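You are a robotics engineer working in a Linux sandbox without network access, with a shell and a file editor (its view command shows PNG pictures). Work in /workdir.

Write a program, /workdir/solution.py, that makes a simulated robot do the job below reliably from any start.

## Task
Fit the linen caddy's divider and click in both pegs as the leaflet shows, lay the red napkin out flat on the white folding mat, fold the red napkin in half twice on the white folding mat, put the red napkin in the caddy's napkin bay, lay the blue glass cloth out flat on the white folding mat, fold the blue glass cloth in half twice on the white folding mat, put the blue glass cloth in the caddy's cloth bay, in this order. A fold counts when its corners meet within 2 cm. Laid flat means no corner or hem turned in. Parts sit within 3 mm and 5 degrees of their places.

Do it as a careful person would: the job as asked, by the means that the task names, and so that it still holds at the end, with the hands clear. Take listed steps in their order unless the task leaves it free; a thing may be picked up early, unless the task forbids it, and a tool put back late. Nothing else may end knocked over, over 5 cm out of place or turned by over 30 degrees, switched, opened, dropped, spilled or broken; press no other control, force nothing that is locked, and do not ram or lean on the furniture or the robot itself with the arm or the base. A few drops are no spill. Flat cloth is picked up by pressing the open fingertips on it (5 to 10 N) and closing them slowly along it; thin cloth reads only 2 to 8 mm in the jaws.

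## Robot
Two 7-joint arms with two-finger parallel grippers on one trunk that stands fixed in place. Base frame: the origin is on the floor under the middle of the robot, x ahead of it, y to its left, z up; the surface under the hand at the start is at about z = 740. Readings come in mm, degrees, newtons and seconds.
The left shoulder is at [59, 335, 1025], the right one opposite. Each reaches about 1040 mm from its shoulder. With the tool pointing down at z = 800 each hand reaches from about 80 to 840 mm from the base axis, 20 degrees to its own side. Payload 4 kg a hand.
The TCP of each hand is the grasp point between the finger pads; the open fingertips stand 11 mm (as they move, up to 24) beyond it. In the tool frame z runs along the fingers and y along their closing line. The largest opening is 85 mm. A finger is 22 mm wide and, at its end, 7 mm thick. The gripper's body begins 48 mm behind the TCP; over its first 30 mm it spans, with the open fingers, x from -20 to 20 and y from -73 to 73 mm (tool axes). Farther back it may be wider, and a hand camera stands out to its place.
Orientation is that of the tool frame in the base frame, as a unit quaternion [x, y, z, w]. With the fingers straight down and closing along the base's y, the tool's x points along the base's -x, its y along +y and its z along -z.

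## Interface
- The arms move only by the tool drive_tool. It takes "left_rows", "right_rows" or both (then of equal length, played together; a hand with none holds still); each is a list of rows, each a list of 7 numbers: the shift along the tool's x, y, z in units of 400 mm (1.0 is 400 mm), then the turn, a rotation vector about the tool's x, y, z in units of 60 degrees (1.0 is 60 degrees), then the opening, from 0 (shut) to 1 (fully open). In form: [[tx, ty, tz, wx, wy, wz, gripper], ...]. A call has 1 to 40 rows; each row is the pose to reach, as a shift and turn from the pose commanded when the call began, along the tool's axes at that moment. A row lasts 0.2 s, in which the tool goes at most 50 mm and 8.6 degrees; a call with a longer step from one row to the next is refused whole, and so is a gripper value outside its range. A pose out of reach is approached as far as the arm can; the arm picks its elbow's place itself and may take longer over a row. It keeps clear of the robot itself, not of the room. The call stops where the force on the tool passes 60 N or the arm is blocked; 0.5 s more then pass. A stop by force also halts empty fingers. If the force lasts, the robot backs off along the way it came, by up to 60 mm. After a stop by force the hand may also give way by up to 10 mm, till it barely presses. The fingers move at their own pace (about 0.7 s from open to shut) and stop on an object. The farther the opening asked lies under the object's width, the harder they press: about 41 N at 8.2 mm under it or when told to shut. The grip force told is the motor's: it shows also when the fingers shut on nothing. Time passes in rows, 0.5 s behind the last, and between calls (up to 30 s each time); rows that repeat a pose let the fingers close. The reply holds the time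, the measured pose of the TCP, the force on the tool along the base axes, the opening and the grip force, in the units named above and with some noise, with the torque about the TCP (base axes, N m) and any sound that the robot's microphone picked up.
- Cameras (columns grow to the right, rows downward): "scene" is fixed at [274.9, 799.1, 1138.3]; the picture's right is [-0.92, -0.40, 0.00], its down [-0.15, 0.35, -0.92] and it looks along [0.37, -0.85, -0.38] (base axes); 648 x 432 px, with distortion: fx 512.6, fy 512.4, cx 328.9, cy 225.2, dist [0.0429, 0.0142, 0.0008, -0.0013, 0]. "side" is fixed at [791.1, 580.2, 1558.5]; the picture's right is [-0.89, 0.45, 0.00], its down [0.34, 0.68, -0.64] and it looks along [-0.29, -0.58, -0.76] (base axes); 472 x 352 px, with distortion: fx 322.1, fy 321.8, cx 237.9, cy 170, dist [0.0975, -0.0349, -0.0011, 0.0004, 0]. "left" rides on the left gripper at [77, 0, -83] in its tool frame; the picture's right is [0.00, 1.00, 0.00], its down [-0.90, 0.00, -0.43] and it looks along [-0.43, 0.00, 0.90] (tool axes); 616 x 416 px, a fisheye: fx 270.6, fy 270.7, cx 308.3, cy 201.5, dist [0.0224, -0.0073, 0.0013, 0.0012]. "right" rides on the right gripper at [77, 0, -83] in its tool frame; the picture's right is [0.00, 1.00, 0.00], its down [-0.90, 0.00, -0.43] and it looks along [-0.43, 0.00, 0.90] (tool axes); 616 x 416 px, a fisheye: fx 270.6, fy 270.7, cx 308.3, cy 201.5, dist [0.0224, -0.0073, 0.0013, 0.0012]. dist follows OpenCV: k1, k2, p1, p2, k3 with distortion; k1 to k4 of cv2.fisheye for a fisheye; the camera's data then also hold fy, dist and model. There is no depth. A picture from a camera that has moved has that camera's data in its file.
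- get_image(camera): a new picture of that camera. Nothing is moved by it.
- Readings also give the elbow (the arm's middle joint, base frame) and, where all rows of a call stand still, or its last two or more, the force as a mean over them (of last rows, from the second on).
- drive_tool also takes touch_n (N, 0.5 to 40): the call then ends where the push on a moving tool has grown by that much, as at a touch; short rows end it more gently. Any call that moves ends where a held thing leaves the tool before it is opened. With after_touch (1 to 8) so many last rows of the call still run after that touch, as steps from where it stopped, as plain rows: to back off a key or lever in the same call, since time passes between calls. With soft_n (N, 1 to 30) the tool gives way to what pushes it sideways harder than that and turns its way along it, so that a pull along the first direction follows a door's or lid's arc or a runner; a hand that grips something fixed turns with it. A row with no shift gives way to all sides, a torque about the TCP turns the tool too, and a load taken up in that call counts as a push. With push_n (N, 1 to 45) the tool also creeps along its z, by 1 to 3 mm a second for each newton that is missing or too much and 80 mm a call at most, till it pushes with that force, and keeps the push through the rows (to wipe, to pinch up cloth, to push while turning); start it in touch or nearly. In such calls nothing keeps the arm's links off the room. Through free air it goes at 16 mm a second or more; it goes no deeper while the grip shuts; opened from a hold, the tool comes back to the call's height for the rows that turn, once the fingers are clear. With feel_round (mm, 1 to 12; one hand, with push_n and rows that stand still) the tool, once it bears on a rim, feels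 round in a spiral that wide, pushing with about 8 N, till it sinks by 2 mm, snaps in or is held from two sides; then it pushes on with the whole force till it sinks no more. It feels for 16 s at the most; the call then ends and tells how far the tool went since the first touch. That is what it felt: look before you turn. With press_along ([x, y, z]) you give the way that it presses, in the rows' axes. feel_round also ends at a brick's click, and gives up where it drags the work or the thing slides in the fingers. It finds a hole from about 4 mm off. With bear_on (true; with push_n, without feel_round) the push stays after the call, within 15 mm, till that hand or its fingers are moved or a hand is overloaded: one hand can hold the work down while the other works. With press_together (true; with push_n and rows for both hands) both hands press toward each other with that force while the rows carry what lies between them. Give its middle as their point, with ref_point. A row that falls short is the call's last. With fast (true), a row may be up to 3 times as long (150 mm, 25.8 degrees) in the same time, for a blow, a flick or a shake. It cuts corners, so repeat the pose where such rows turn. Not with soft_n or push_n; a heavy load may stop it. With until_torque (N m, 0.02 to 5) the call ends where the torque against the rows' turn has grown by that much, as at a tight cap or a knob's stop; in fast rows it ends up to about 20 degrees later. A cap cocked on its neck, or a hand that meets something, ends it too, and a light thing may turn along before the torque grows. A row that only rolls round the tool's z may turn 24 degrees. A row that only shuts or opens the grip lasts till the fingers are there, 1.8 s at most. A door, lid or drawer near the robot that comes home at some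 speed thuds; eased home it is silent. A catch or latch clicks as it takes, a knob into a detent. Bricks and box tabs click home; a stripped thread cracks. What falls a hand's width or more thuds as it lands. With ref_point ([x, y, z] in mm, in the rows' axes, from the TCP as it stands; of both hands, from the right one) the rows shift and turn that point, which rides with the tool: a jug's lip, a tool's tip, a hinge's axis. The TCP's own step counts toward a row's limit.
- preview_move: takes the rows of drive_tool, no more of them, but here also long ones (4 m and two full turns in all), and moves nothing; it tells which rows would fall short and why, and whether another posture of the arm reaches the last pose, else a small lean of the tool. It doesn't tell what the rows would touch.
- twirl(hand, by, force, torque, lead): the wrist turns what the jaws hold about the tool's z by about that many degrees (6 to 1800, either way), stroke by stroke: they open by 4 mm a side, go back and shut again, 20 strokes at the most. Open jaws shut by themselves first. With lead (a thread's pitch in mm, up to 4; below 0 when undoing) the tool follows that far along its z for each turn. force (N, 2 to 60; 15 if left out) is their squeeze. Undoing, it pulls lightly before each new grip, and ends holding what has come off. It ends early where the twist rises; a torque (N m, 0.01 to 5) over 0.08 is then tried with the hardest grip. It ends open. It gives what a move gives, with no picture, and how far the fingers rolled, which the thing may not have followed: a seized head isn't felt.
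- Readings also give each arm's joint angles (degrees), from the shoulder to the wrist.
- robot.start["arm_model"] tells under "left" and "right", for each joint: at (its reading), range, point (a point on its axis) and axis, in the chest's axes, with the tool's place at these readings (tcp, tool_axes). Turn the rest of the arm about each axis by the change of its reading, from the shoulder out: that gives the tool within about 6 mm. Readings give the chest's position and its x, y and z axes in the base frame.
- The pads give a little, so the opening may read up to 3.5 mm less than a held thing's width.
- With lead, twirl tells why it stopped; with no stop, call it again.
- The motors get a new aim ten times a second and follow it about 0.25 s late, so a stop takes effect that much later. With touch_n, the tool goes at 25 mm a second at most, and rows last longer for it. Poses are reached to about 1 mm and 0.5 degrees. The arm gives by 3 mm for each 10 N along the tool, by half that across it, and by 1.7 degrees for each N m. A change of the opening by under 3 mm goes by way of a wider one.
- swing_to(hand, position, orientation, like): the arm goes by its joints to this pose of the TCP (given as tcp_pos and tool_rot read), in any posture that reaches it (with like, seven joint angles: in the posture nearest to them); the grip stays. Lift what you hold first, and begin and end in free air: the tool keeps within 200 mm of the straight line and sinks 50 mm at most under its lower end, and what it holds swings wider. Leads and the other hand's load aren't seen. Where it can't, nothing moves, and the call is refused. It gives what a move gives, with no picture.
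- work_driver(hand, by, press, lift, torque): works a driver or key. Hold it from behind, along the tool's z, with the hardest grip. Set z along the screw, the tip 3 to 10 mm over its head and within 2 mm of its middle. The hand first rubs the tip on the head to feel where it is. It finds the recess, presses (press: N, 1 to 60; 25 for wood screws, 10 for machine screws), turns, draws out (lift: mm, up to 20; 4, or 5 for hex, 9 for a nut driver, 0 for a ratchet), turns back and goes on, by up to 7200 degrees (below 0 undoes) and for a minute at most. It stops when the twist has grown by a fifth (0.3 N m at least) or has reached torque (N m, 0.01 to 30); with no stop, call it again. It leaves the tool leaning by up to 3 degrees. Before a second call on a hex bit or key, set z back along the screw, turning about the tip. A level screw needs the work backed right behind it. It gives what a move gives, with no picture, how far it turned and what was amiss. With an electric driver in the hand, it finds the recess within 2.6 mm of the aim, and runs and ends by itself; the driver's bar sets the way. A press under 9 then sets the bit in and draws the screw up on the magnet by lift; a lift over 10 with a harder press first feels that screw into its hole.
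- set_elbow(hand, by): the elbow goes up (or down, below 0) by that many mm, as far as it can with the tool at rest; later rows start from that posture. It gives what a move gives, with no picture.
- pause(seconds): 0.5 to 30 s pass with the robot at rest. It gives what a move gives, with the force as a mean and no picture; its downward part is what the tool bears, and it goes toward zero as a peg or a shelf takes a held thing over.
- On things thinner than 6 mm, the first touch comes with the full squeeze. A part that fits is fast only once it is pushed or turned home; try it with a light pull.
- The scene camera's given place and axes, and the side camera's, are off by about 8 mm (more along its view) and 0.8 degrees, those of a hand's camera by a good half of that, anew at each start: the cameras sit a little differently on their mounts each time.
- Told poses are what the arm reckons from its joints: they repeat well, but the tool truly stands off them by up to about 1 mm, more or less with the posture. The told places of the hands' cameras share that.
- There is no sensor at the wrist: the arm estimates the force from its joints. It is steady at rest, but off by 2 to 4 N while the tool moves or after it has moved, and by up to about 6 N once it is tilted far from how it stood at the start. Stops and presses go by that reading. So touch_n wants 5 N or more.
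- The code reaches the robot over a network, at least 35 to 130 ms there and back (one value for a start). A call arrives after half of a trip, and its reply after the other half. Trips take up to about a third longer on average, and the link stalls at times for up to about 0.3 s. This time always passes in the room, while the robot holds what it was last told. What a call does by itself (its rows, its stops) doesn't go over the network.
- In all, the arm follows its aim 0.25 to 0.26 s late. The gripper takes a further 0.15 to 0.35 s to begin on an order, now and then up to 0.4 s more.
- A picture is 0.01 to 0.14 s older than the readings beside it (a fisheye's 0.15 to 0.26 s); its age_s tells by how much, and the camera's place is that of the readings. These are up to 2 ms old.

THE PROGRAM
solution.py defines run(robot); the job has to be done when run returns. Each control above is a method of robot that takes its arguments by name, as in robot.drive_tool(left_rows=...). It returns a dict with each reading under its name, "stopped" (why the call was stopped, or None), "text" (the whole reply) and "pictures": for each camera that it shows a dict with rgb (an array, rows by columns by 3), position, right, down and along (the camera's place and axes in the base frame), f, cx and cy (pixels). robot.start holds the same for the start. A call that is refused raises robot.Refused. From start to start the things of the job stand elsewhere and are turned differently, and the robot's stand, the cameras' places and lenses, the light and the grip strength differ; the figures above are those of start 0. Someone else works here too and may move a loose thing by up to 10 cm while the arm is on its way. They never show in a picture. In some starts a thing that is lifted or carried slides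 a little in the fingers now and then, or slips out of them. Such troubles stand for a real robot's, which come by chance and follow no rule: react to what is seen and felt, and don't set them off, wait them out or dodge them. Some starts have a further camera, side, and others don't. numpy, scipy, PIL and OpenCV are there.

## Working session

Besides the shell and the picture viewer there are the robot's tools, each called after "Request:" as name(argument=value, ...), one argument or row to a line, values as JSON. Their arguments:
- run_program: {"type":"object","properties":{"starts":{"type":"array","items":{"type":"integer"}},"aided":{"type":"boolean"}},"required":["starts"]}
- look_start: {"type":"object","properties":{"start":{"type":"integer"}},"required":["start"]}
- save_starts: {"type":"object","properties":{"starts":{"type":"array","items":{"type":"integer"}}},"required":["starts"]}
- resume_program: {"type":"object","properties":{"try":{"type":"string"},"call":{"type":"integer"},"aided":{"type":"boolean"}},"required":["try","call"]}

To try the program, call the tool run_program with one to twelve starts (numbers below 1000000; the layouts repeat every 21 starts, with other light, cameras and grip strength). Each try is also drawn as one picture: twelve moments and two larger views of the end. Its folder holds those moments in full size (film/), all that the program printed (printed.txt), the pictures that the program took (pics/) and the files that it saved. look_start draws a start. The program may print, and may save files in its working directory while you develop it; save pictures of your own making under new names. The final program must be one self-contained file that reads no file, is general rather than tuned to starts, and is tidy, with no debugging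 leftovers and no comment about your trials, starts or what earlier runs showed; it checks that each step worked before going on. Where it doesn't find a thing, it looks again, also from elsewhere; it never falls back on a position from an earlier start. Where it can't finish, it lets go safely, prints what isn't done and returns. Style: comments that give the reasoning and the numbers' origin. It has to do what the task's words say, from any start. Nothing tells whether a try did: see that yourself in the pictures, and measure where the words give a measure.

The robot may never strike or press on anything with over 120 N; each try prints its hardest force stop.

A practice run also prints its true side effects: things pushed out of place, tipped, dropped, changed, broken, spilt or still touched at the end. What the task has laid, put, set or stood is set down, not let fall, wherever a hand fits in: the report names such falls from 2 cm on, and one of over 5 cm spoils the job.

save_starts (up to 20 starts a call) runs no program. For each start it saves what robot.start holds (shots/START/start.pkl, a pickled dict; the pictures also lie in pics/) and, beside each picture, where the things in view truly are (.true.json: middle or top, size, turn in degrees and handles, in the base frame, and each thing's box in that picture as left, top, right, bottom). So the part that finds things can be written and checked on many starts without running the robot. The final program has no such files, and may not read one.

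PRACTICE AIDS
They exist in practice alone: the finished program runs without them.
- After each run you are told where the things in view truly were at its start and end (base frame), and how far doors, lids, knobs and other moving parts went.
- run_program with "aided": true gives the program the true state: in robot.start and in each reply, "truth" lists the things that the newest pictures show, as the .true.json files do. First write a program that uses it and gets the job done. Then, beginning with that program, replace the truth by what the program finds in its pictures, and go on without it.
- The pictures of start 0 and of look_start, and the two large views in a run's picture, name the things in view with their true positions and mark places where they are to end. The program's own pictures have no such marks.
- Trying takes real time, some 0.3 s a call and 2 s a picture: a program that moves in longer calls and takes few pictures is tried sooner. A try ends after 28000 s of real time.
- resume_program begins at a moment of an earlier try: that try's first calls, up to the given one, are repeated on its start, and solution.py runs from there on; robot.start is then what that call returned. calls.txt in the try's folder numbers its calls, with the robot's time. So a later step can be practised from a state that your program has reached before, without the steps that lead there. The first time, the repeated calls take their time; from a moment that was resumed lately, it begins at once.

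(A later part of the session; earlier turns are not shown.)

```bash
cd /workdir && ls src dev && wc -l src/* && cat src/75_hands.py
```

```text
dev:
__pycache__
base.py
cal.py
col.py
crop.py
crops.py
cu.py
cu2.py
cv.py
devhead.py
e1.py
e10.py
e11.py
e12.py
e13.py
e14.py
e15.py
e16.py
e17.py
e18.py
e19.py
e2.py
e20.py
e21.py
e22.py
e23.py
e24.py
e25.py
e26.py
e27.py
e28.py
e29.py
e3.py
e30.py
e31.py
e32.py
e33.py
e34.py
e35.py
e36.py
e37.py
e38.py
e39.py
e4.py
e40.py
e41.py
e42.py
e43.py
e44.py
e45.py
e46.py
e47.py
e48.py
e49.py
e5.py
e50.py
e51.py
e52.py
e53.py
e54.py
e55.py
e56.py
e6.py
e69.py
e7.py
e70.py
e8.py
e9.py
err024.pkl
f1.py
f10.py
f2.py
f3.py
f4.py
f5.py
f6.py
f7.py
f8.py
f9.py
fake.py
fing.py
folds.py
k0.py
last.sh
lib.py
looks.py
looks.sh
mk.sh
mont.py
ov.py
prim.py
prim2.py
prim3.py
rows.py
rows2.py
shear.py
sheet.py
t1.py
t10.py
t11.py
t12.py
t13.py
t14.py
t15.py
t16.py
t2.py
t3.py
t4.py
t5.py
t6.py
t7.py
t8.py
t9.py
tab.py
tf.py
tf2.py
truths.py
x.sh
x2.sh

src:
10_geometry.py
20_motion.py
30_eyes.py
40_find.py
50_bench.py
70_outline.py
75_hands.py
78_touch.py
79_parts.py
80_cloth.py
85_fold.py
88_stow.py
   119 src/10_geometry.py
   368 src/20_motion.py
   172 src/30_eyes.py
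   206 src/40_find.py
    87 src/50_bench.py
   105 src/70_outline.py
   272 src/75_hands.py
    67 src/78_touch.py
   414 src/79_parts.py
   274 src/80_cloth.py
   229 src/85_fold.py
    44 src/88_stow.py
  2357 total


# ---------------------------------------------------------------- handling cloth

# A point of a hand's course. `tips` are places for the fingertips' lowest point, all with the same
# tool axes. The fingers close along `way`. `pitch` puts the wrist ahead along the way and `roll` to
# the left of it; each degree that reach takes from the pitch costs `firm`.
Station = collections.namedtuple('Station', 'tips way pitch firm opening roll care', defaults=(0, 0, 0))
# A pinch: the outer finger lands `outside` an edge and the inner one `width` mm farther `inward`.
# Of that width the outer finger covers `sweep`. It is lower by `drop`, which lets it scrape the mat.
# A leaning fingertip scrapes with one corner only, so each square degree of lean costs `care`.
Grip = collections.namedtuple('Grip', 'edge inward width outside sweep drop care')

WIPE = 38.0
LEANS = np.arange(-44, 45, 4.0)


def edge_grip(bench, edge, inward, width, outside=6, drop=2.2):
    """A pinch on the cloth's edge. The wider it is, the better it holds and the more it kinks the cloth.

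    The inner finger holds the cloth still and the outer one sweeps, but only as far as the mat's
    edge if it lands beside the mat: it would catch on that step."""
    steps = np.arange(0, width + 1, 2.0)
    ends = edge + (steps[:, None, None] - outside) * inward + np.outer([-11, 11], np.cross(UP, inward))
    inside = (MAT_HALF - np.abs((ends - bench.mat) @ bench.mat_axes)[..., :2]).min(2).max(1)
    catches = inside[0] < 2 and inside.max() > -2
    return Grip(edge, inward, width, outside, steps[np.argmax(inside > -4)] if catches else width, drop,
                np.interp(width, (44, 52), (0.15, 0.03)))


def anchor(grip):
    """Where the fingers meet."""
    return grip.edge + (grip.sweep - grip.outside) * grip.inward


def pinch_station(bench, grip):
    outer, inner = (grip.edge + (along - grip.outside) * grip.inward for along in (0, grip.width))
    drop = grip.drop + bench.floor(inner) - bench.floor(outer)
    return Station([at((outer + inner) / 2, bench.floor(outer))], grip.inward, -np.degrees(drop / grip.width), 4, grip.width, 0, grip.care)


def release_station(tips, way, pitch=15, wipe=WIPE):
    """Pinched cloth stands upright in the jaws; pitched ahead, it falls forward when they open."""
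    return Station([tips, tips + wipe * way], way, pitch, 0.6, 16)


def hand_options(bench, hand, course, facing, liked):
    """For each lean about the closing line that the hand may grip with: its cost and the poses along a course.

    `liked` is the lean of a grip that is already made."""
    arm, every = bench.bot.arm[hand], np.arange(len(LEANS))
    gripping = LEANS if liked is None else np.full(len(LEANS), liked)
    total, chosen, wound = (0.4 * np.abs(gripping) + course[0].care * gripping ** 2) * (liked is None), [], None
    for tips, way, pitch, firm, opening, roll, _ in course:
        # Only in free air may the hand roll otherwise than wished.
        changes, rolls = grid(np.arange(-60, 61, 5) if firm < 1 else [0],
                              roll + np.arange(-45, 46, 15) if firm < 0.3 else [roll]).T
        axes = turn(np.cross(UP, way), pitch + changes) @ tool(bearing(way) + 90 * facing, LEANS[:, None] - facing * rolls)
        offsets = -TIP * axes[..., 2] + (np.abs(axes[..., 2, :2]) @ [11, opening / 2 + 4])[..., None] * UP
        cost = firm * np.abs(changes) + 0.12 * np.abs(rolls - roll)
        for point in tips:
            cost = cost + np.interp(arm.slack(point + offsets, axes), (-300, 6, 60), (900, 1, 0))
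            if point[2] < CADDY_FLOOR + 70:
                cost = cost + np.interp(clearance(point + offsets, axes, opening, bench.obstacles()), (-40, 1, 6), (1500, 25, 0))
        # A change of lean twists the cloth in the jaws, and the last joint can't pass from one of its ends to the other.
        twist = np.abs(LEANS - gripping[:, None])[..., None]
        cost = cost + (1e3 * twist if firm >= 1 else firm * (0.2 * twist + 0.012 * twist ** 2))
        last_joint = arm.wrist(tips[0] + offsets, axes)[3]
        cost = cost + np.interp(np.abs(last_joint), (110, 135, 160), (0, 2, 15))
        if wound is not None:
            cost = cost + np.maximum(np.abs(last_joint - wound[:, None, None]) - 100, 0)
        if not chosen and liked is not None:
            cost = cost + 1e3 * (every[:, None] != every)[..., None]
        best = np.unravel_index(cost.reshape(len(LEANS), -1).argmin(1), last_joint.shape)
        total, wound = total + cost[(every, *best)], last_joint[best]
        chosen.append([(tips[0] + offset, rot, None) for offset, rot in zip(offsets[best], axes[best])])
    return list(zip(total, zip(*chosen)))


def plan(bench, courses, facings=None, leans=None, room=28):
    """The cheapest poses along one or two hands' courses that keep the arms apart, and their cost.

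    A facing is 1 for the camera left of the way and -1 for right."""
    options = [sorted((option for facing in ((1, -1) if facings is None else facings[hand])
                       for option in hand_options(bench, hand, course, facing, leans[hand] if leans else None)),
                      key=lambda option: option[0])[:20] for hand, course in courses.items()]
    for choice in sorted(itertools.product(*options), key=lambda choice: sum(cost for cost, _ in choice)):
        poses = {hand: list(option[1]) for hand, option in zip(courses, choice)}
        if len(poses) == 1 or all(bench.bot.gap(*pair) > room for pair in zip(poses['left'], poses['right'])):
            return sum(cost for cost, _ in choice), poses
    return np.inf, None


def lean_of(axes):
    return np.degrees(np.arcsin(axes[2, 0]))


def facing_of(axes, way):
    return 1 if np.cross(way, axes[:, 0])[2] > 0 else -1


def facing_away(grips):
    """Facings that keep two hands' cameras on their outer sides."""
    middle = np.mean([anchor(grip) for grip in grips.values()], 0)
    return {h: (1 if np.cross(grip.inward, anchor(grip) - middle)[2] > 0 else -1,) for h, grip in grips.items()}


def hover(bench, grips, poses):
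    """Go above the first poses of the courses, and tell whether the robot finds all of them in reach."""
    bot = bench.bot
    for hand in set(HANDS) - set(grips):
        bench.alone(HANDS[hand == 'left'])
    # Hands that work side by side turn into their poses farther apart.
    middle = np.mean([poses[h][0][0] for h in grips], 0)
    aside = {h: unit(poses[h][0][0] - middle) * max(110 - length(poses[h][0][0] - middle), 0) for h in grips}
    bot.travel({h: (poses[h][0][0] + aside[h] + 60 * UP, poses[h][0][1], grip.width) for h, grip in grips.items()})
    bot.go({h: [(poses[h][0][0] + 35 * UP, None, None)] for h in grips}, step=30, rest=1)
    bot.raise_elbows(grips)
    joints(bench, 'hover')  #DEV
    return bot.reaches(poses)


def first_in_reach(bench, options):
    """Hover for the cheapest of (cost, grips, poses, ...) that the robot can carry out, and return it."""
    for option in sorted(options, key=lambda option: option[0])[:4]:
        if option[0] < 150 and hover(bench, *option[1:3]):
            return option
    raise Setback('the arms would not reach')


def pinch(bench, grips, poses, press=12):
    """Press the open fingertips down and close them slowly, then lift a little to see that they hold."""
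    bot = bench.bot
    for attempt in range(3):
        # A miss has pushed the edge in, so the next try is wider on that side.
        widths = {h: grip.width + 9 * attempt for h, grip in grips.items()}
        sweeps = {h: (2 * grip.sweep / grip.width - 1) * grip.inward for h, grip in grips.items()}
        starts = {h: (poses[h][0][0] + 3.6 * attempt * sweeps[h], poses[h][0][1], widths[h]) for h in grips}
        if attempt and any(clearance(*start, bench.obstacles()) < 1 for start in starts.values()):
            break
        bot.go({h: [(place + rise * UP, axes, width) for rise in (22, 22, 22, 4)[0 if attempt else 2:]]
                for h, (place, axes, width) in starts.items()}, step=30, rest=1)
        first = dict(widths)  #DEV
        for _ in range(3):
            # A row that only shuts would last till the fingers are there, hence the 0.3 mm to and fro.
            widths = {h: bot.opening(h) for h in grips}
            shares = np.r_[0, 0, np.linspace(0, 1, 3 + int(max(widths.values()) / 5)), 1]
            if not bot.drive({h: [(bot.place(h) + 0.42 * widths[h] * share * sweeps[h] + 0.3 * (k % 2) * grip.inward,
                                   bot.axes(h), widths[h] * (1 - share)) for k, share in enumerate(shares)]
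                              for h, grip in grips.items()}, push_n=press)['stopped']:
                break
        # The first 4 mm only take the push off, which lets the jaws finish closing.
        bot.drive({h: [(bot.place(h) + rise * UP, bot.axes(h), 0) for rise in (4, 4.3, 4)] for h in grips})
        if any(bot.opening(h) > 20 for h in grips):
            bot.go({h: [(None, None, widths[h]), (bot.place(h) + 60 * UP, None, None)] for h in grips})
            raise Setback('the fingers caught on something hard')
        bot.drive({h: [(bot.place(h) + rise * UP + rise / 2 * sweeps[h], bot.axes(h), 0) for rise in (8, 15, 15)] for h in grips})
        print('  pinched', [(h[0], 'W%d' % first[h], 'lean%d' % lean_of(bot.axes(h)), bot.opening(h)) for h in grips], in_jaws(bench, grips))  #DEV
        grips = {h: grip for h, grip in grips.items() if not bot.holding(h, 1.15)}
        if not grips:
            return
    raise Setback('the fingers missed the cloth')


def room_ahead(bench, place, axes, opening, way, wanted):
    """How much of a wanted way a hand can go before it comes within 3 mm of the caddy or the holder."""
    steps = np.arange(0, wanted + 1, 2.0)
    blocked = clearance(place + steps[:, None] * way, axes, opening, bench.obstacles()) < 3
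    return steps[max(blocked.argmax() - 1, 0)] if blocked.any() else wanted


def release(bench, ways, wipe=WIPE):
    """Open while moving on, so that the rear finger stays behind the cloth and then strokes it down."""
    bot = bench.bot
    starts = {h: bot.place(h) for h in ways}
    room = {h: room_ahead(bench, starts[h], bot.axes(h), 16, way, wipe) for h, way in ways.items()}
    bot.drive({h: [(starts[h] + min(ahead, room[h]) * way, bot.axes(h), 16) for ahead in (0, 1, 3, 5, 6, 6)] for h, way in ways.items()})
    bot.go({h: [(starts[h] + room[h] * way + rise * UP, None, None) for rise in (0, 30)] for h, way in ways.items()}, step=12)


def lay_hem(bench, ways):
    """Let go of a hem that stands in the jaws, and turn it down.

    The rear finger follows the hem's own arc: a level stroke would drag the cloth along."""
    bot = bench.bot
    starts = {h: bot.place(h) for h in ways}
    room = {h: room_ahead(bench, starts[h] - 3 * UP, bot.axes(h), 14, way, 24) for h, way in ways.items()}
    arc = (0, 0), (1, 0), (3, 0), (5, 0), (5, 0), (5, 7), (5, 14), (12, 13), (18, 9), (22, 3), (24, -2), (24, -3), (24, -3), (24, 8), (24, 35)
    print('  room', room)  #DEV
    bot.drive({h: [(starts[h] + min(ahead, room[h]) * way + rise * UP, bot.axes(h), 14) for ahead, rise in arc] for h, way in ways.items()})


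def smoothing_station(bench, pin, outward, pitch):
    return Station([at(pin + along * outward, bench.floor(pin) + 1.5) for along in (4, 35)], outward, -pitch, 4, 70, 0, 0.03)


def smooth(bench, pins, pitch=1.2):
    """Hold the cloth down with one finger and sweep the other one outward over it, by opening the jaws.

    That turns down what stands up, opens what is turned in on top and draws out ridges, all without
    shifting the cloth. `pins` lists (where the holding finger goes, the way outward); two hands
    work at a time where they can."""
    bot, pins = bench.bot, list(pins)

    def pose(hand, opening, rise):
        station, axes = stations[hand], poses[hand][0][1]
        across = axes[:, 1] * np.sign(axes[:, 1] @ station.way)
        return (station.tips[0] + (opening / 2 - 4) * across - finger_reach(opening) * axes[:, 2]
                + (11 * abs(axes[2, 0]) + rise) * UP, axes)

    while pins:
        options = []
        for shares in [{h: 0} for h in HANDS] + [dict(zip(HANDS, pair)) for k in range(1, len(pins)) for pair in ((0, k), (k, 0))]:
            if len(shares) == 1 or (pins[shares['left']][0] - pins[shares['right']][0])[1] > 120:
                stations = {h: smoothing_station(bench, *pins[k], pitch) for h, k in shares.items()}
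                cost, poses = plan(bench, {h: [station] for h, station in stations.items()})
                options.append((cost - 12 * len(shares), shares, stations, poses))
        cost, shares, stations, poses = min(options, key=lambda option: option[0])
        pins = [pin for k, pin in enumerate(pins) if k not in shares.values()]
        if cost > 60:
            print('  smooth skipped', round(cost))  #DEV
            continue
        bot.travel({h: (*pose(h, 8, 30), 8) if h in shares else bot.parked(h) for h in HANDS}, level=830)
        bot.go({h: [(*pose(h, 8, 4), 8)] for h in shares}, step=25, rest=1)
        # The fingers begin a row later than the arm, so they are told a row earlier.
        openings = np.r_[8, 8, 8, np.linspace(8, 70, 13), 70, 70]
        bot.drive({h: [(*pose(h, before, 4 - 0.3 * (k % 2)), opening) for k, (before, opening) in enumerate(zip(openings, openings[1:]))]
                   for h in shares}, push_n=P['ironF'])
        print('  smoothed', round(cost), [(h[0], 'lean%d' % lean_of(bot.axes(h)), 'z%.1f' % (bot.place(h) - pose(h, 70, 0)[0])[2], bot.opening(h), bot.force(h).round().tolist()) for h in shares], bot.state['stopped'] or '')  #DEV
        bot.go({h: [(bot.place(h) + 30 * UP, None, None)] for h in shares}, step=25)


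def drag(bench, hand):
    """Let the cloth hang from one hand and lay it out toward the right, so that a corner trails on the mat."""
    bot = bench.bot
    start, end = bench.on_mat(10, 135), bench.on_mat(P['drag_x'], -215)
    way = unit(end - start)
    # The longest hang is the diagonal, 420 mm.
    course = [Station([start + (end - start) * share + rise * UP], way, 10, 0.1)
              for share, rise in ((0, 420), (0.05, 330), (0.45, 150), (0.86, 45))]
    poses = plan(bench, {hand: course + [release_station(end + 6 * UP, way, 25)]}, leans={hand: 0})[1][hand]
    bot.travel({hand: poses[0]}, rest=2, level=1020)
    bot.raise_elbows([hand])
    bot.go({hand: poses[1:]}, step=35)
    head = bot.tips(hand)
    release(bench, {hand: way})
    return head, way


def put_down(bench):
    """After a setback: lay down whatever cloth is still held, and lift the hands clear."""
    bot = bench.bot
    high = [h for h in HANDS if bot.holding(h) and bot.tips(h)[2] > CADDY_RIM + 30]
    try:
        if len(high) == 2:
            # The plain way for two hands: ahead and down as far as they get, without turning.
            shift = bench.on_mat(110, -20, MAT_TOP + 25) - (bot.tips('left') + bot.tips('right')) / 2
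            bot.drive({h: bot.between(bot.pose(h), (bot.place(h) + shift, bot.axes(h), 0), 16) for h in HANDS})
            high = [h for h in HANDS if bot.tips(h)[2] > CADDY_RIM + 30][-1:]
        free = [h for h in HANDS if h not in high]
        bot.go({h: [(None, None, max(bot.asked[h], 25))] for h in free}, rest=3)
        bot.travel({h: bot.parked(h) for h in free})
        for hand in high:
            drag(bench, hand)
    except Setback as trouble:
        print('  put_down:', trouble)  #DEV
        for hand in HANDS:
            if bot.holding(hand):
                place, axes, _ = bot.pose(hand)
                level = CADDY_RIM + 60 if clearance(at(place, MAT_TOP + 45), axes, 30, bench.obstacles()) < 5 else MAT_TOP + 45
                bot.drive({hand: bot.between(bot.pose(hand), (at(place, level), axes, 0), 14)})
            bot.drive({hand: [(bot.place(hand) + rise * UP, bot.axes(hand), 40) for rise in (0, 0, 0, 30, 60)]})
```

```bash
cd /workdir && cat src/80_cloth.py src/70_outline.py
```

```text
# ---------------------------------------------------------------- laying flat

def lifting_course(bench, grips, hand):
    """From two pinches straight up, then round and over until the cloth hangs across the mat."""
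    tips = {h: anchor(grip) - 4 * grip.inward for h, grip in grips.items()}
    line, middle, grip = tips['left'] - tips['right'], (tips['left'] + tips['right']) / 2, grips[hand]
    swing, square = wrap(bearing(bench.mat_axes[:, 1]) - bearing(line)), unit(np.cross(line, UP))
    # The closing line turns the short way until it is square to the line between the hands.
    ahead, first = 1 if square @ grip.inward > 0 else -1, pinch_station(bench, grip)
    return [first._replace(way=ahead * first.way, pitch=ahead * first.pitch),
            Station([at(tips[hand], MAT_TOP + 90)], ahead * grip.inward, 0, 0.19)] + [
        Station([at(middle + moved * (bench.mat - middle) + SIDE[hand] * turn(UP, swung * swing) @ line / 2, MAT_TOP + rise)],
                turn(UP, swung * swing) @ square, 0, 0.1, 0, 28 * SIDE[hand])
        for moved, swung, rise in ((0.3, 0, 200), (0.7, 0.2, 290), (1, 0.6, 320), (1, 1, 320))]


def laying_course(bench, hand, span, hang, ahead, aside, beyond, splay=45):
    """Lay the hanging cloth down away from the robot, dragging it, until the hands are `ahead` of the mat's middle.

    With `beyond` its hem is first let down past the table's edge, 197 mm before the mat's middle.
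    Drawn up over that edge and over the mat's, the trailing tips can't get under the cloth."""
    x, side = bench.mat_axes[:, 0], SIDE[hand]
    if beyond:
        path = (-185, hang + 32), (-222, hang + 15), (-222, hang - 50), (-150, hang - 70), (ahead - 160, 140), (ahead - 85, 60)
    else:
        path = (ahead - hang - 40, hang + 30), (ahead - hang - 22, hang - 5), (ahead - hang + 45, hang - 50), (ahead - 110, 100)
    y = aside + side * span / 2
    # A corner is let go along its diagonal and well pitched, else its tip keeps standing up.
    return [Station([bench.on_mat(along, y, MAT_TOP + rise)], x, 12, 0.1, 0, 28 * side) for along, rise in path] + [
        Station([bench.on_mat(ahead - 45, y, MAT_TOP + 30)], turn(UP, 0.67 * splay * side) @ x, 20, 0.2),
        release_station(bench.on_mat(ahead, y, MAT_TOP + 4), turn(UP, splay * side) @ x, 20, wipe=10)]


def turns_over(grips):
    """Whether the side that is now on top will lie underneath."""
    line = grips['left'].edge - grips['right'].edge
    return sum(np.cross(grip.inward, line)[2] for grip in grips.values()) > 0


def pair_plans(bench, grips):
    """The ways to share two grips between the hands, as (cost, grips, poses)."""
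    for one, other in (grips, grips[::-1]):
        line, taken = one.edge - other.edge, {'left': one, 'right': other}
        # The arms don't cross: the left hand is the left one, or at the cloth's left side the far one.
        if unit(line) @ bench.mat_axes[:, 1] > (-0.4 if unit(line) @ bench.mat_axes[:, 0] > 0 else 0.35):
            cost, poses = plan(bench, {h: lifting_course(bench, taken, h) + laying_course(
                bench, h, min(length(line) + 10, 285), 280, 135, 0, False) for h in HANDS})
            yield cost, taken, poses


def stretch(bench, longest):
    """Move the hands apart until the cloth between them is taut. Returns their span."""
    bot, across, zero = bench.bot, bench.mat_axes[:, 1], None
    while True:
        span = length(bot.tips('left') - bot.tips('right')) + 10
        bot.go({h: [(bot.place(h) + SIDE[h] * 5 * across, None, None)] for h in HANDS})
        pull = (bot.force('right') - bot.force('left')) @ across / 2
        # The force reading shifts by a few newtons whenever the arms start to move, so the first step sets its zero.
        zero = pull if zero is None else zero
        print(' %.0f:%.1f' % (span, pull - zero), end='')  #DEV
        if span > longest or not all(bot.holding(h) for h in HANDS):
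            bot.go({h: [(bot.place(h) - SIDE[h] * max(span / 2 - 85, 0) * across, None, None)] for h in HANDS})
            raise Setback('the cloth slid from the fingers')
        if pull - zero > 3:
            return span - 1.2 * (pull - zero) - 2


def spread(bench, grips, poses, size, odds):
    """Lift the cloth by two pinches, pull it taut between them and lay it out on the mat."""
    bot, x = bench.bot, bench.mat_axes[:, 0]
    pinch(bench, grips, poses)
    # A clean tip reads 2.4 mm at the most and takes 6 mm from the span; a kinked one takes more.
    held = sum(np.interp(bot.opening(h), (2.2, 3), (6, 16)) for h in HANDS)
    odds = {h: odds[h] if bot.opening(h) < 4.5 else min(odds[h], 0.5) for h in HANDS}
    bot.go({h: poses[h][1:6] for h in HANDS}, step=45, rest=1)
    bot.raise_elbows(HANDS)
    span = stretch(bench, length(size) + 10)
    cloth_probe(bench, 'hanging span %.0f' % span)  #DEV
    misses = np.abs(span + held - size)
    # The cloth is laid toward the mat's right edge, which leaves the fingers room beside the caddy.
    if misses.min() < 28:
        hang = size[1 - misses.argmin()] - held / 2
        ahead, aside = (hang - held / 2) / 2, (span + held) / 2 - 160
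    elif span > size.max():
        hang, ahead, aside = 230, 90, 125 - span / 2
    else:
        # The hem below the likelier corner comes to lie near the mat's middle.
        hang, ahead, aside = size.max(), 130, min((odds['right'] - odds['left']) * span / 3, 115 - span / 2)
    for beyond, splay in itertools.product((True, False)[int(misses.min() >= 28):], (45, 0)):
        courses = {h: laying_course(bench, h, span, hang, ahead, aside, beyond, splay) for h in HANDS}
        cost, poses = plan(bench, courses, {h: (facing_of(bot.axes(h), x),) for h in HANDS}, {h: 0 for h in HANDS})
        print('  lay: held %.0f' % held, misses, 'beyond', beyond, 'cost %.0f' % cost, 'flip', turns_over(grips))  #DEV
        if cost < 300 and bot.reaches(poses):
            break
    else:
        raise Setback('the arms would not reach')
    bot.go({h: poses[h][:1 + beyond] for h in HANDS}, step=35, rest=3)
    bot.go({h: poses[h][1 + beyond:] for h in HANDS}, step=30)
    heads = [(bot.tips(h), 0.95 if misses.min() < 12 else odds[h]) for h in HANDS]
    cloth_probe(bench, 'down ' + in_jaws(bench, HANDS))  #DEV
    release(bench, {h: course[-1].way for h, course in courses.items()}, wipe=10)
    return heads, x


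def corner_odds(outline, trail):
    """The outline's vertices with the chance that each is a corner of the cloth.

    A crease meets a hem at 90 degrees or more, so a sharper vertex is a corner unless a pinch made
    it. What trails last behind the hands hung lowest, and that is always a corner."""
    vertices, odds = outline.vertices(), []
    for vertex in vertices:
        chance = np.interp(vertex.angle, (95, 115, 150), (0.8, 0.3, 0.05))
        if trail is not None:
            heads, way = trail
            if vertex.point @ way < (outline.rim @ way).min() + 12:
                chance = max(chance, np.interp(vertex.angle, (110, 150), (0.95, 0.5)))
            for head, was in heads:
                if length((vertex.point - head)[:2]) < 45:
                    chance = was * np.interp(vertex.angle, (115, 150), (1, 0.5))
        odds.append(chance)
    return vertices, odds


def promising_pairs(outline, size, trail):
    """Pairs of vertices for the two hands, as (promise, vertices, their odds of being corners)."""
    pairs = []
    for (a, p), (b, q) in itertools.combinations(zip(*corner_odds(outline, trail)), 2):
        apart = length(a.point - b.point)
        if apart < 105:
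            continue
        match = np.interp(min(np.abs(apart + 4 - size)), (14, 35), (1, 0))
        straight = min(outline.waviness(a.index, b.index), outline.waviness(b.index, a.index)) < 16
        # Two neighbouring corners end the search. A corner and a point of its hem bring a neighbour to light.
        neighbours = 0 if apart > size.max() + 20 else 0.35 + 0.4 * match + 0.25 * match * straight
        ending = max(p * q, 0.5 * match * max(p, q)) * neighbours
        opening = max(p, q) * (0.2 + 0.2 * straight + 0.1 * min(apart / 200, 1)) * (apart < size.max() + 20)
        # Taking the same two points again would change little.
        again = trail is not None and all(any(length((v.point - head)[:2]) < 50 for head, _ in trail[0]) for v in (a, b))
        pairs.append(((ending + (1 - ending) * opening) * (0.25 if again else 1), (a, b), (p, q)))
    return pairs


def vertex_grip(bench, vertex, chance, veer):
    """A fold springs out of the narrow pinch that suits a corner."""
    width = np.interp(chance, (0.5, 0.8, 0.9), (52, 42, P['tipW']))
    return edge_grip(bench, vertex.point, turn(UP, veer) @ vertex.inward, width, 9, width * np.radians(3))


def drag_by_an_edge(bench, outline, trail, missed):
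    """Drag the cloth over the mat by its likeliest corner."""
    options = []
    for vertex, chance in zip(*corner_odds(outline, trail)):
        for hand, veer in itertools.product(HANDS, (0, -30, 30)):
            grip = vertex_grip(bench, vertex, chance, veer)
            cost, poses = plan(bench, {hand: [pinch_station(bench, grip)]})
            cost += 0.1 * abs(veer) + 25 * (hand == 'left') + 40 * (1 - chance)
            options.append((cost + 30 * sum(length(vertex.point - point) < 25 for point in missed), {hand: grip}, poses, chance))
    _, grips, poses, chance = first_in_reach(bench, options)
    mark(bench, 'drag', list(grips.values()), [chance])  #DEV
    missed += [grip.edge for grip in grips.values()]
    pinch(bench, grips, poses)
    head, way = drag(bench, *grips)
    return [(head, chance)], way


def sides(outline, corners):
    """Like promising_pairs(), for a cloth that lies nearly flat."""
    vertices = []
    for corner in corners:
        inward = unit(corners.mean(0) - corner)
        near = outline.rim[length(np.cross(outline.rim - corner, inward)) < 11]
        vertices.append(Vertex(0, corner + ((near - corner) @ inward).min() * inward, inward, 90))
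    return [(0.9, (vertices[k - 1], vertices[k]), (0.95, 0.95)) for k in range(4)]


def spread_once(bench, outline, size, pairs, trail, missed):
    """The most promising move that the arms can make. Returns where the hands let go, and their way.

    `missed` lists the points where a move has failed since the cloth last changed."""
    best = -np.inf, None
    pairs = [(promise * 0.6 ** sum(length(v.point - point) < 25 for v in pair for point in missed), pair, odds)
             for promise, pair, odds in pairs if length((outline.middle - bench.mat)[:2]) < 200]
    for promise, pair, odds in sorted(pairs, key=lambda pair: -pair[0])[:6]:
        for veers in [(0, 0)] + list(itertools.product((25, -25), repeat=2)):
            if promise - 0.1 * any(veers) <= max(best[0], 0.12):
                break
            grips = [vertex_grip(bench, *choice) for choice in zip(pair, odds, veers)]
            for cost, taken, poses in pair_plans(bench, grips):
                # A pinch turns a tip under. Only if the cloth is turned over does it come to the top, to be smoothed out.
                merit = promise * (1 if turns_over(taken) else 1 - 0.4 * promise ** 2) - 0.1 * any(veers) - max(cost - 45, 0) / 200
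                if cost < 130 and merit > best[0]:
                    best = merit, (taken, poses, size, dict(zip(HANDS, odds if taken['left'] is grips[0] else odds[::-1])))
                    best_cost = cost  #DEV
    if best[1] is None:
        return drag_by_an_edge(bench, outline, trail, missed)
    mark(bench, 'pair %.2f cost %.0f' % (best[0], best_cost), list(best[1][0].values()), list(best[1][3].values()))  #DEV
    missed += [grip.edge for grip in best[1][0].values()]
    # How the cloth is laid down is settled once it hangs.
    if not hover(bench, best[1][0], {h: poses[:6] for h, poses in best[1][1].items()}):
        raise Setback('the arms would not reach')
    return spread(bench, *best[1])


def flatness(outline, size):
    """None unless the cloth lies open; else its corners, how far short of each it ends, and whether its hems lie well."""
    if outline.area < 0.85 * size.prod():
        return None
    corners, gaps = outline.corners()
    ends = [outline.nearest(corner) for corner in corners]
    waves = max(outline.waviness(ends[k - 1], ends[k]) for k in range(4))
    sides = length(corners - np.roll(corners, 1, 0))
    short = min((np.tile(wanted, 2) - sides for wanted in (size, size[::-1])), key=lambda short: np.abs(short).sum()).max()
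    print('  flat? gaps', gaps, 'waves %.0f short %.0f area %.2f' % (waves, short, outline.area / size.prod()))  #DEV
    if gaps.max() > 45 or waves > 35 or short > 45:
        return None
    # A hem that is turned in takes 20 mm or more from the outline, and a blunt corner some of that too.
    return corners, gaps, max(waves - 4, short) < 16 + max(gaps.max() - 10, 0) and outline.area > 0.955 * size.prod()


def square_up(bench, colour, corners):
    """The two nudges that do most to draw a flat cloth into a rectangle on the mat; none if it is one."""
    local = ((corners - bench.mat) @ bench.mat_axes)[:, :2]
    quarters = np.sign(local - local.mean(0))
    half = min((TAUT_SIDES[colour][::order] / 2 for order in (1, -1)), key=lambda half: np.abs(local - local.mean(0) - quarters * half).sum())
    # Around the cloth, 17 mm of mat are wanted for the outer finger of a pinch.
    play = np.maximum(MAT_HALF - half - 17, 0) + 2
    shifts = np.c_[np.clip(local.mean(0), -play, play) + quarters * half - local, np.zeros(4)] @ bench.mat_axes.T
    print('  square_up', shifts[:, :2].round().astype(int).tolist())  #DEV
    if length(shifts).max() < 7:
        return []
    # Limp cloth follows a pull, whereas a push only wrinkles it.
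    outward = unit(corners - corners.mean(0))
    need = 0.5 * length(shifts) + (shifts * outward).sum(1)
    return [(at(corners[k] - 45 * outward[k], MAT_TOP), shifts[k]) for k in np.argsort(-need)[:2]]


def lay_flat(bench, colour, around):
    """Returns the flat cloth's outline."""
    size, trail, missed, smoothed, squared = CLOTH_SIDES[colour], None, [], 0, 0
    for _ in range(ROUNDS):
        outline = see_cloth(bench, colour, around)
        around = outline.middle
        corners, gaps, even = flatness(outline, size) or (None, None, False)
        defects(bench, corners, gaps)  #DEV
        if bench.bot.state['time_s'] > P['until'] + (corners is not None) * 80: break  #DEV
        try:
            if corners is not None:
                # A tip that is turned in falls 12 mm or more short of its corner, one that stands up about 9.
                blunt = gaps > (4, 8, 11)[min(smoothed, 2)]
                pulls = square_up(bench, colour, corners)
                on_mat = np.all(np.abs((corners - bench.mat) @ bench.mat_axes)[:, :2] < MAT_HALF + 3)
                if blunt.any() and smoothed < 3 and (on_mat or squared >= 2):
                    outward = unit(corners - corners.mean(0))
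                    smooth(bench, [(corners[k] - max(62, 2 * gaps[k] + 10) * outward[k], outward[k]) for k in np.flatnonzero(blunt)])
                    smoothed += 1
                    continue
                if pulls and squared < 4 + 2 * (not on_mat) and (smoothed < 3 or not blunt.any()):
                    nudge(bench, pulls, bench.mat_axes[:, 0])
                    squared += 1
                    continue
                if even and on_mat and gaps.max() < 11:
                    return outline
            pairs = promising_pairs(outline, size, trail) if corners is None else sides(outline, corners)
            trail = spread_once(bench, outline, size, pairs, trail, missed)
            around, missed, smoothed, squared = bench.mat, [], 0, 0
        except Setback as trouble:
            print('Laying out the %s cloth: %s.' % (colour, trouble))
            if any(bench.bot.tips(h)[2] > CADDY_RIM + 30 and bench.bot.asked[h] == 0 for h in HANDS):
                trail, missed, around = None, [], bench.mat
            smoothed, squared = smoothed + 1, squared + 1
            put_down(bench)
    raise Setback("the %s cloth won't lie flat" % colour)


# ---------------------------------------------------------------- seeing cloth

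CLOTH_SIDES = {'red': np.array([290.0, 290.0]), 'blue': np.array([263.0, 303.0])}  # as they lie when laid out
TAUT_SIDES = {'red': np.array([297.0, 297.0]), 'blue': np.array([275.0, 310.0])}  # and when drawn straight

Vertex = collections.namedtuple('Vertex', 'index point inward angle')


class Outline:
    """A cloth's outline from above: points 2 mm apart, counter-clockwise."""

    def __init__(self, rim, whole):
        self.whole = whole
        flat = rim[:, :2].astype(np.float32)
        if cv2.contourArea(flat, oriented=True) < 0:
            rim = rim[::-1]
        run = np.r_[0, np.cumsum(length(np.diff(rim, axis=0, append=rim[:1])))]
        self.rim = np.stack([np.interp(np.arange(0, run[-1], 2), run[:-1], values, period=run[-1]) for values in rim.T], -1)
        self.area = cv2.contourArea(flat)
        box = cv2.boxPoints(cv2.minAreaRect(flat))
        self.box = np.insert(box if cv2.contourArea(box, oriented=True) > 0 else box[::-1], 2, rim[0, 2], axis=1).astype(float)
        self.middle = self.box.mean(0)

    def vertices(self):
        """The convex bends of the outline, judged over 24 mm each way."""
        before, after = (np.roll(self.rim, shift, 0) - self.rim for shift in (12, -12))
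        angles = np.where(np.cross(after, before)[:, 2] > 0, angle(before, after), 180)
        return [Vertex(k, self.rim[k], unit(unit(before[k]) + unit(after[k])), angles[k])
                for k in np.flatnonzero((angles == ndimage.minimum_filter1d(angles, 21, mode='wrap')) & (angles < 150))]

    def stretch(self, first, last):
        return np.roll(self.rim, -first, 0)[:(last - first) % len(self.rim) + 1]

    def waviness(self, first, last):
        """How far the outline between two of its points strays from the straight line."""
        part = self.stretch(first, last)
        return length(np.cross(part - part[0], unit(part[-1] - part[0]))).max()

    def corners(self):
        """The four corners of a flat cloth, and how far short of each it ends.

        A corner is where its two hems would meet. Hems bow by 10 mm, so each is followed only near
        the corner, yet beyond the 25 mm that a pinched tip spoils."""
        def meeting(one, other):
            lines = []
            for part in (one, other):
                dx, dy, x, y = cv2.fitLine(part[:, :2].astype(np.float32), cv2.DIST_HUBER, 2, 0.01, 0.01).ravel()
                lines.append((dy, -dx, dx * y - dy * x))
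            meet = np.cross(*lines)
            return at(meet / (meet[2] + 1e-9), self.box[0, 2])

        found = []
        for corner in self.box:
            rim = np.roll(self.rim, -int(length(self.rim - corner).argmin()), 0)
            point = meeting(rim[14:48], rim[-48:-14])
            found.append(point if length(point - corner) < 45 and angle(rim[40] - rim[14], rim[-40] - rim[-14]) < 115 else corner)
        return np.array(found), np.array([length(self.rim - corner).min() for corner in found])

    def nearest(self, point):
        return int(length(self.rim - point).argmin())


def outline_in(cam, colour, centre, allowed, z=MAT_TOP + 2):
    """The largest patch of a colour where `allowed` holds, or None if it is too small for a cloth."""
    view = TopView(cam, centre, 330, z)
    patch = ((np.nan_to_num(shown(cam, colour, view.grid)) > 0.5) & allowed(view.grid)).astype(np.uint8)
    # The glass cloth's white stripes are 6 mm wide.
    patch = cv2.morphologyEx(patch, cv2.MORPH_CLOSE, cv2.getStructuringElement(cv2.MORPH_ELLIPSE, (13, 13)))
    patch = cv2.morphologyEx(patch, cv2.MORPH_OPEN, np.ones((3, 3)))
    rim = max(cv2.findContours(patch, cv2.RETR_EXTERNAL, cv2.CHAIN_APPROX_NONE)[0], key=cv2.contourArea, default=None)
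    if rim is None or cv2.contourArea(rim) < 4000:
        return None
    columns, rows = rim[:, 0].T
    whole = ndimage.binary_erosion(view.seen, iterations=4)[rows, columns].all()
    return Outline(ndimage.gaussian_filter1d(view.points(rim[:, 0]), 1.5, axis=0, mode='wrap'), whole)


def see_cloth(bench, colour, around):
    """The cloth's outline from straight above. It is sought around a point first, then all over the table."""
    bot = bench.bot

    def on_table(points):
        # The floor tiles, which are red too, show beyond the table's edge, 25 mm before the mat.
        x, y, _ = np.moveaxis((points - bench.mat) @ bench.mat_axes, -1, 0)
        for p in MASKS: x = np.where(length((points - p)[..., :2]) < 22, 999, x)  #DEV
        return (x > -MAT_HALF[0] - 22) & (x < 330) & (bench.caddy.local(points)[..., 1] < 95)

    for target in [around] + [bench.on_mat(x, y) for x, y in ((0, -350), (0, 0), (30, 290), (50, -620))]:
        for height in (420, 470, 500):
            hand = 'right' if target[1] < 130 else 'left'
            other = HANDS[hand == 'left']
            bot.travel({hand: bot.viewing(hand, target, height), other: bot.parked(other)}, rest=2)
            cam = bench.eyes.look(hand)
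            outline = outline_in(cam, colour, target, on_table)
            sketch(bench, colour, cam, outline, target)  #DEV
            if outline is None:
                break
            if outline.whole and length((outline.middle - target)[:2]) < 130:
                return outline
            target = outline.middle
        else:
            return outline
    raise Setback('the %s cloth is not to be seen' % colour)
```

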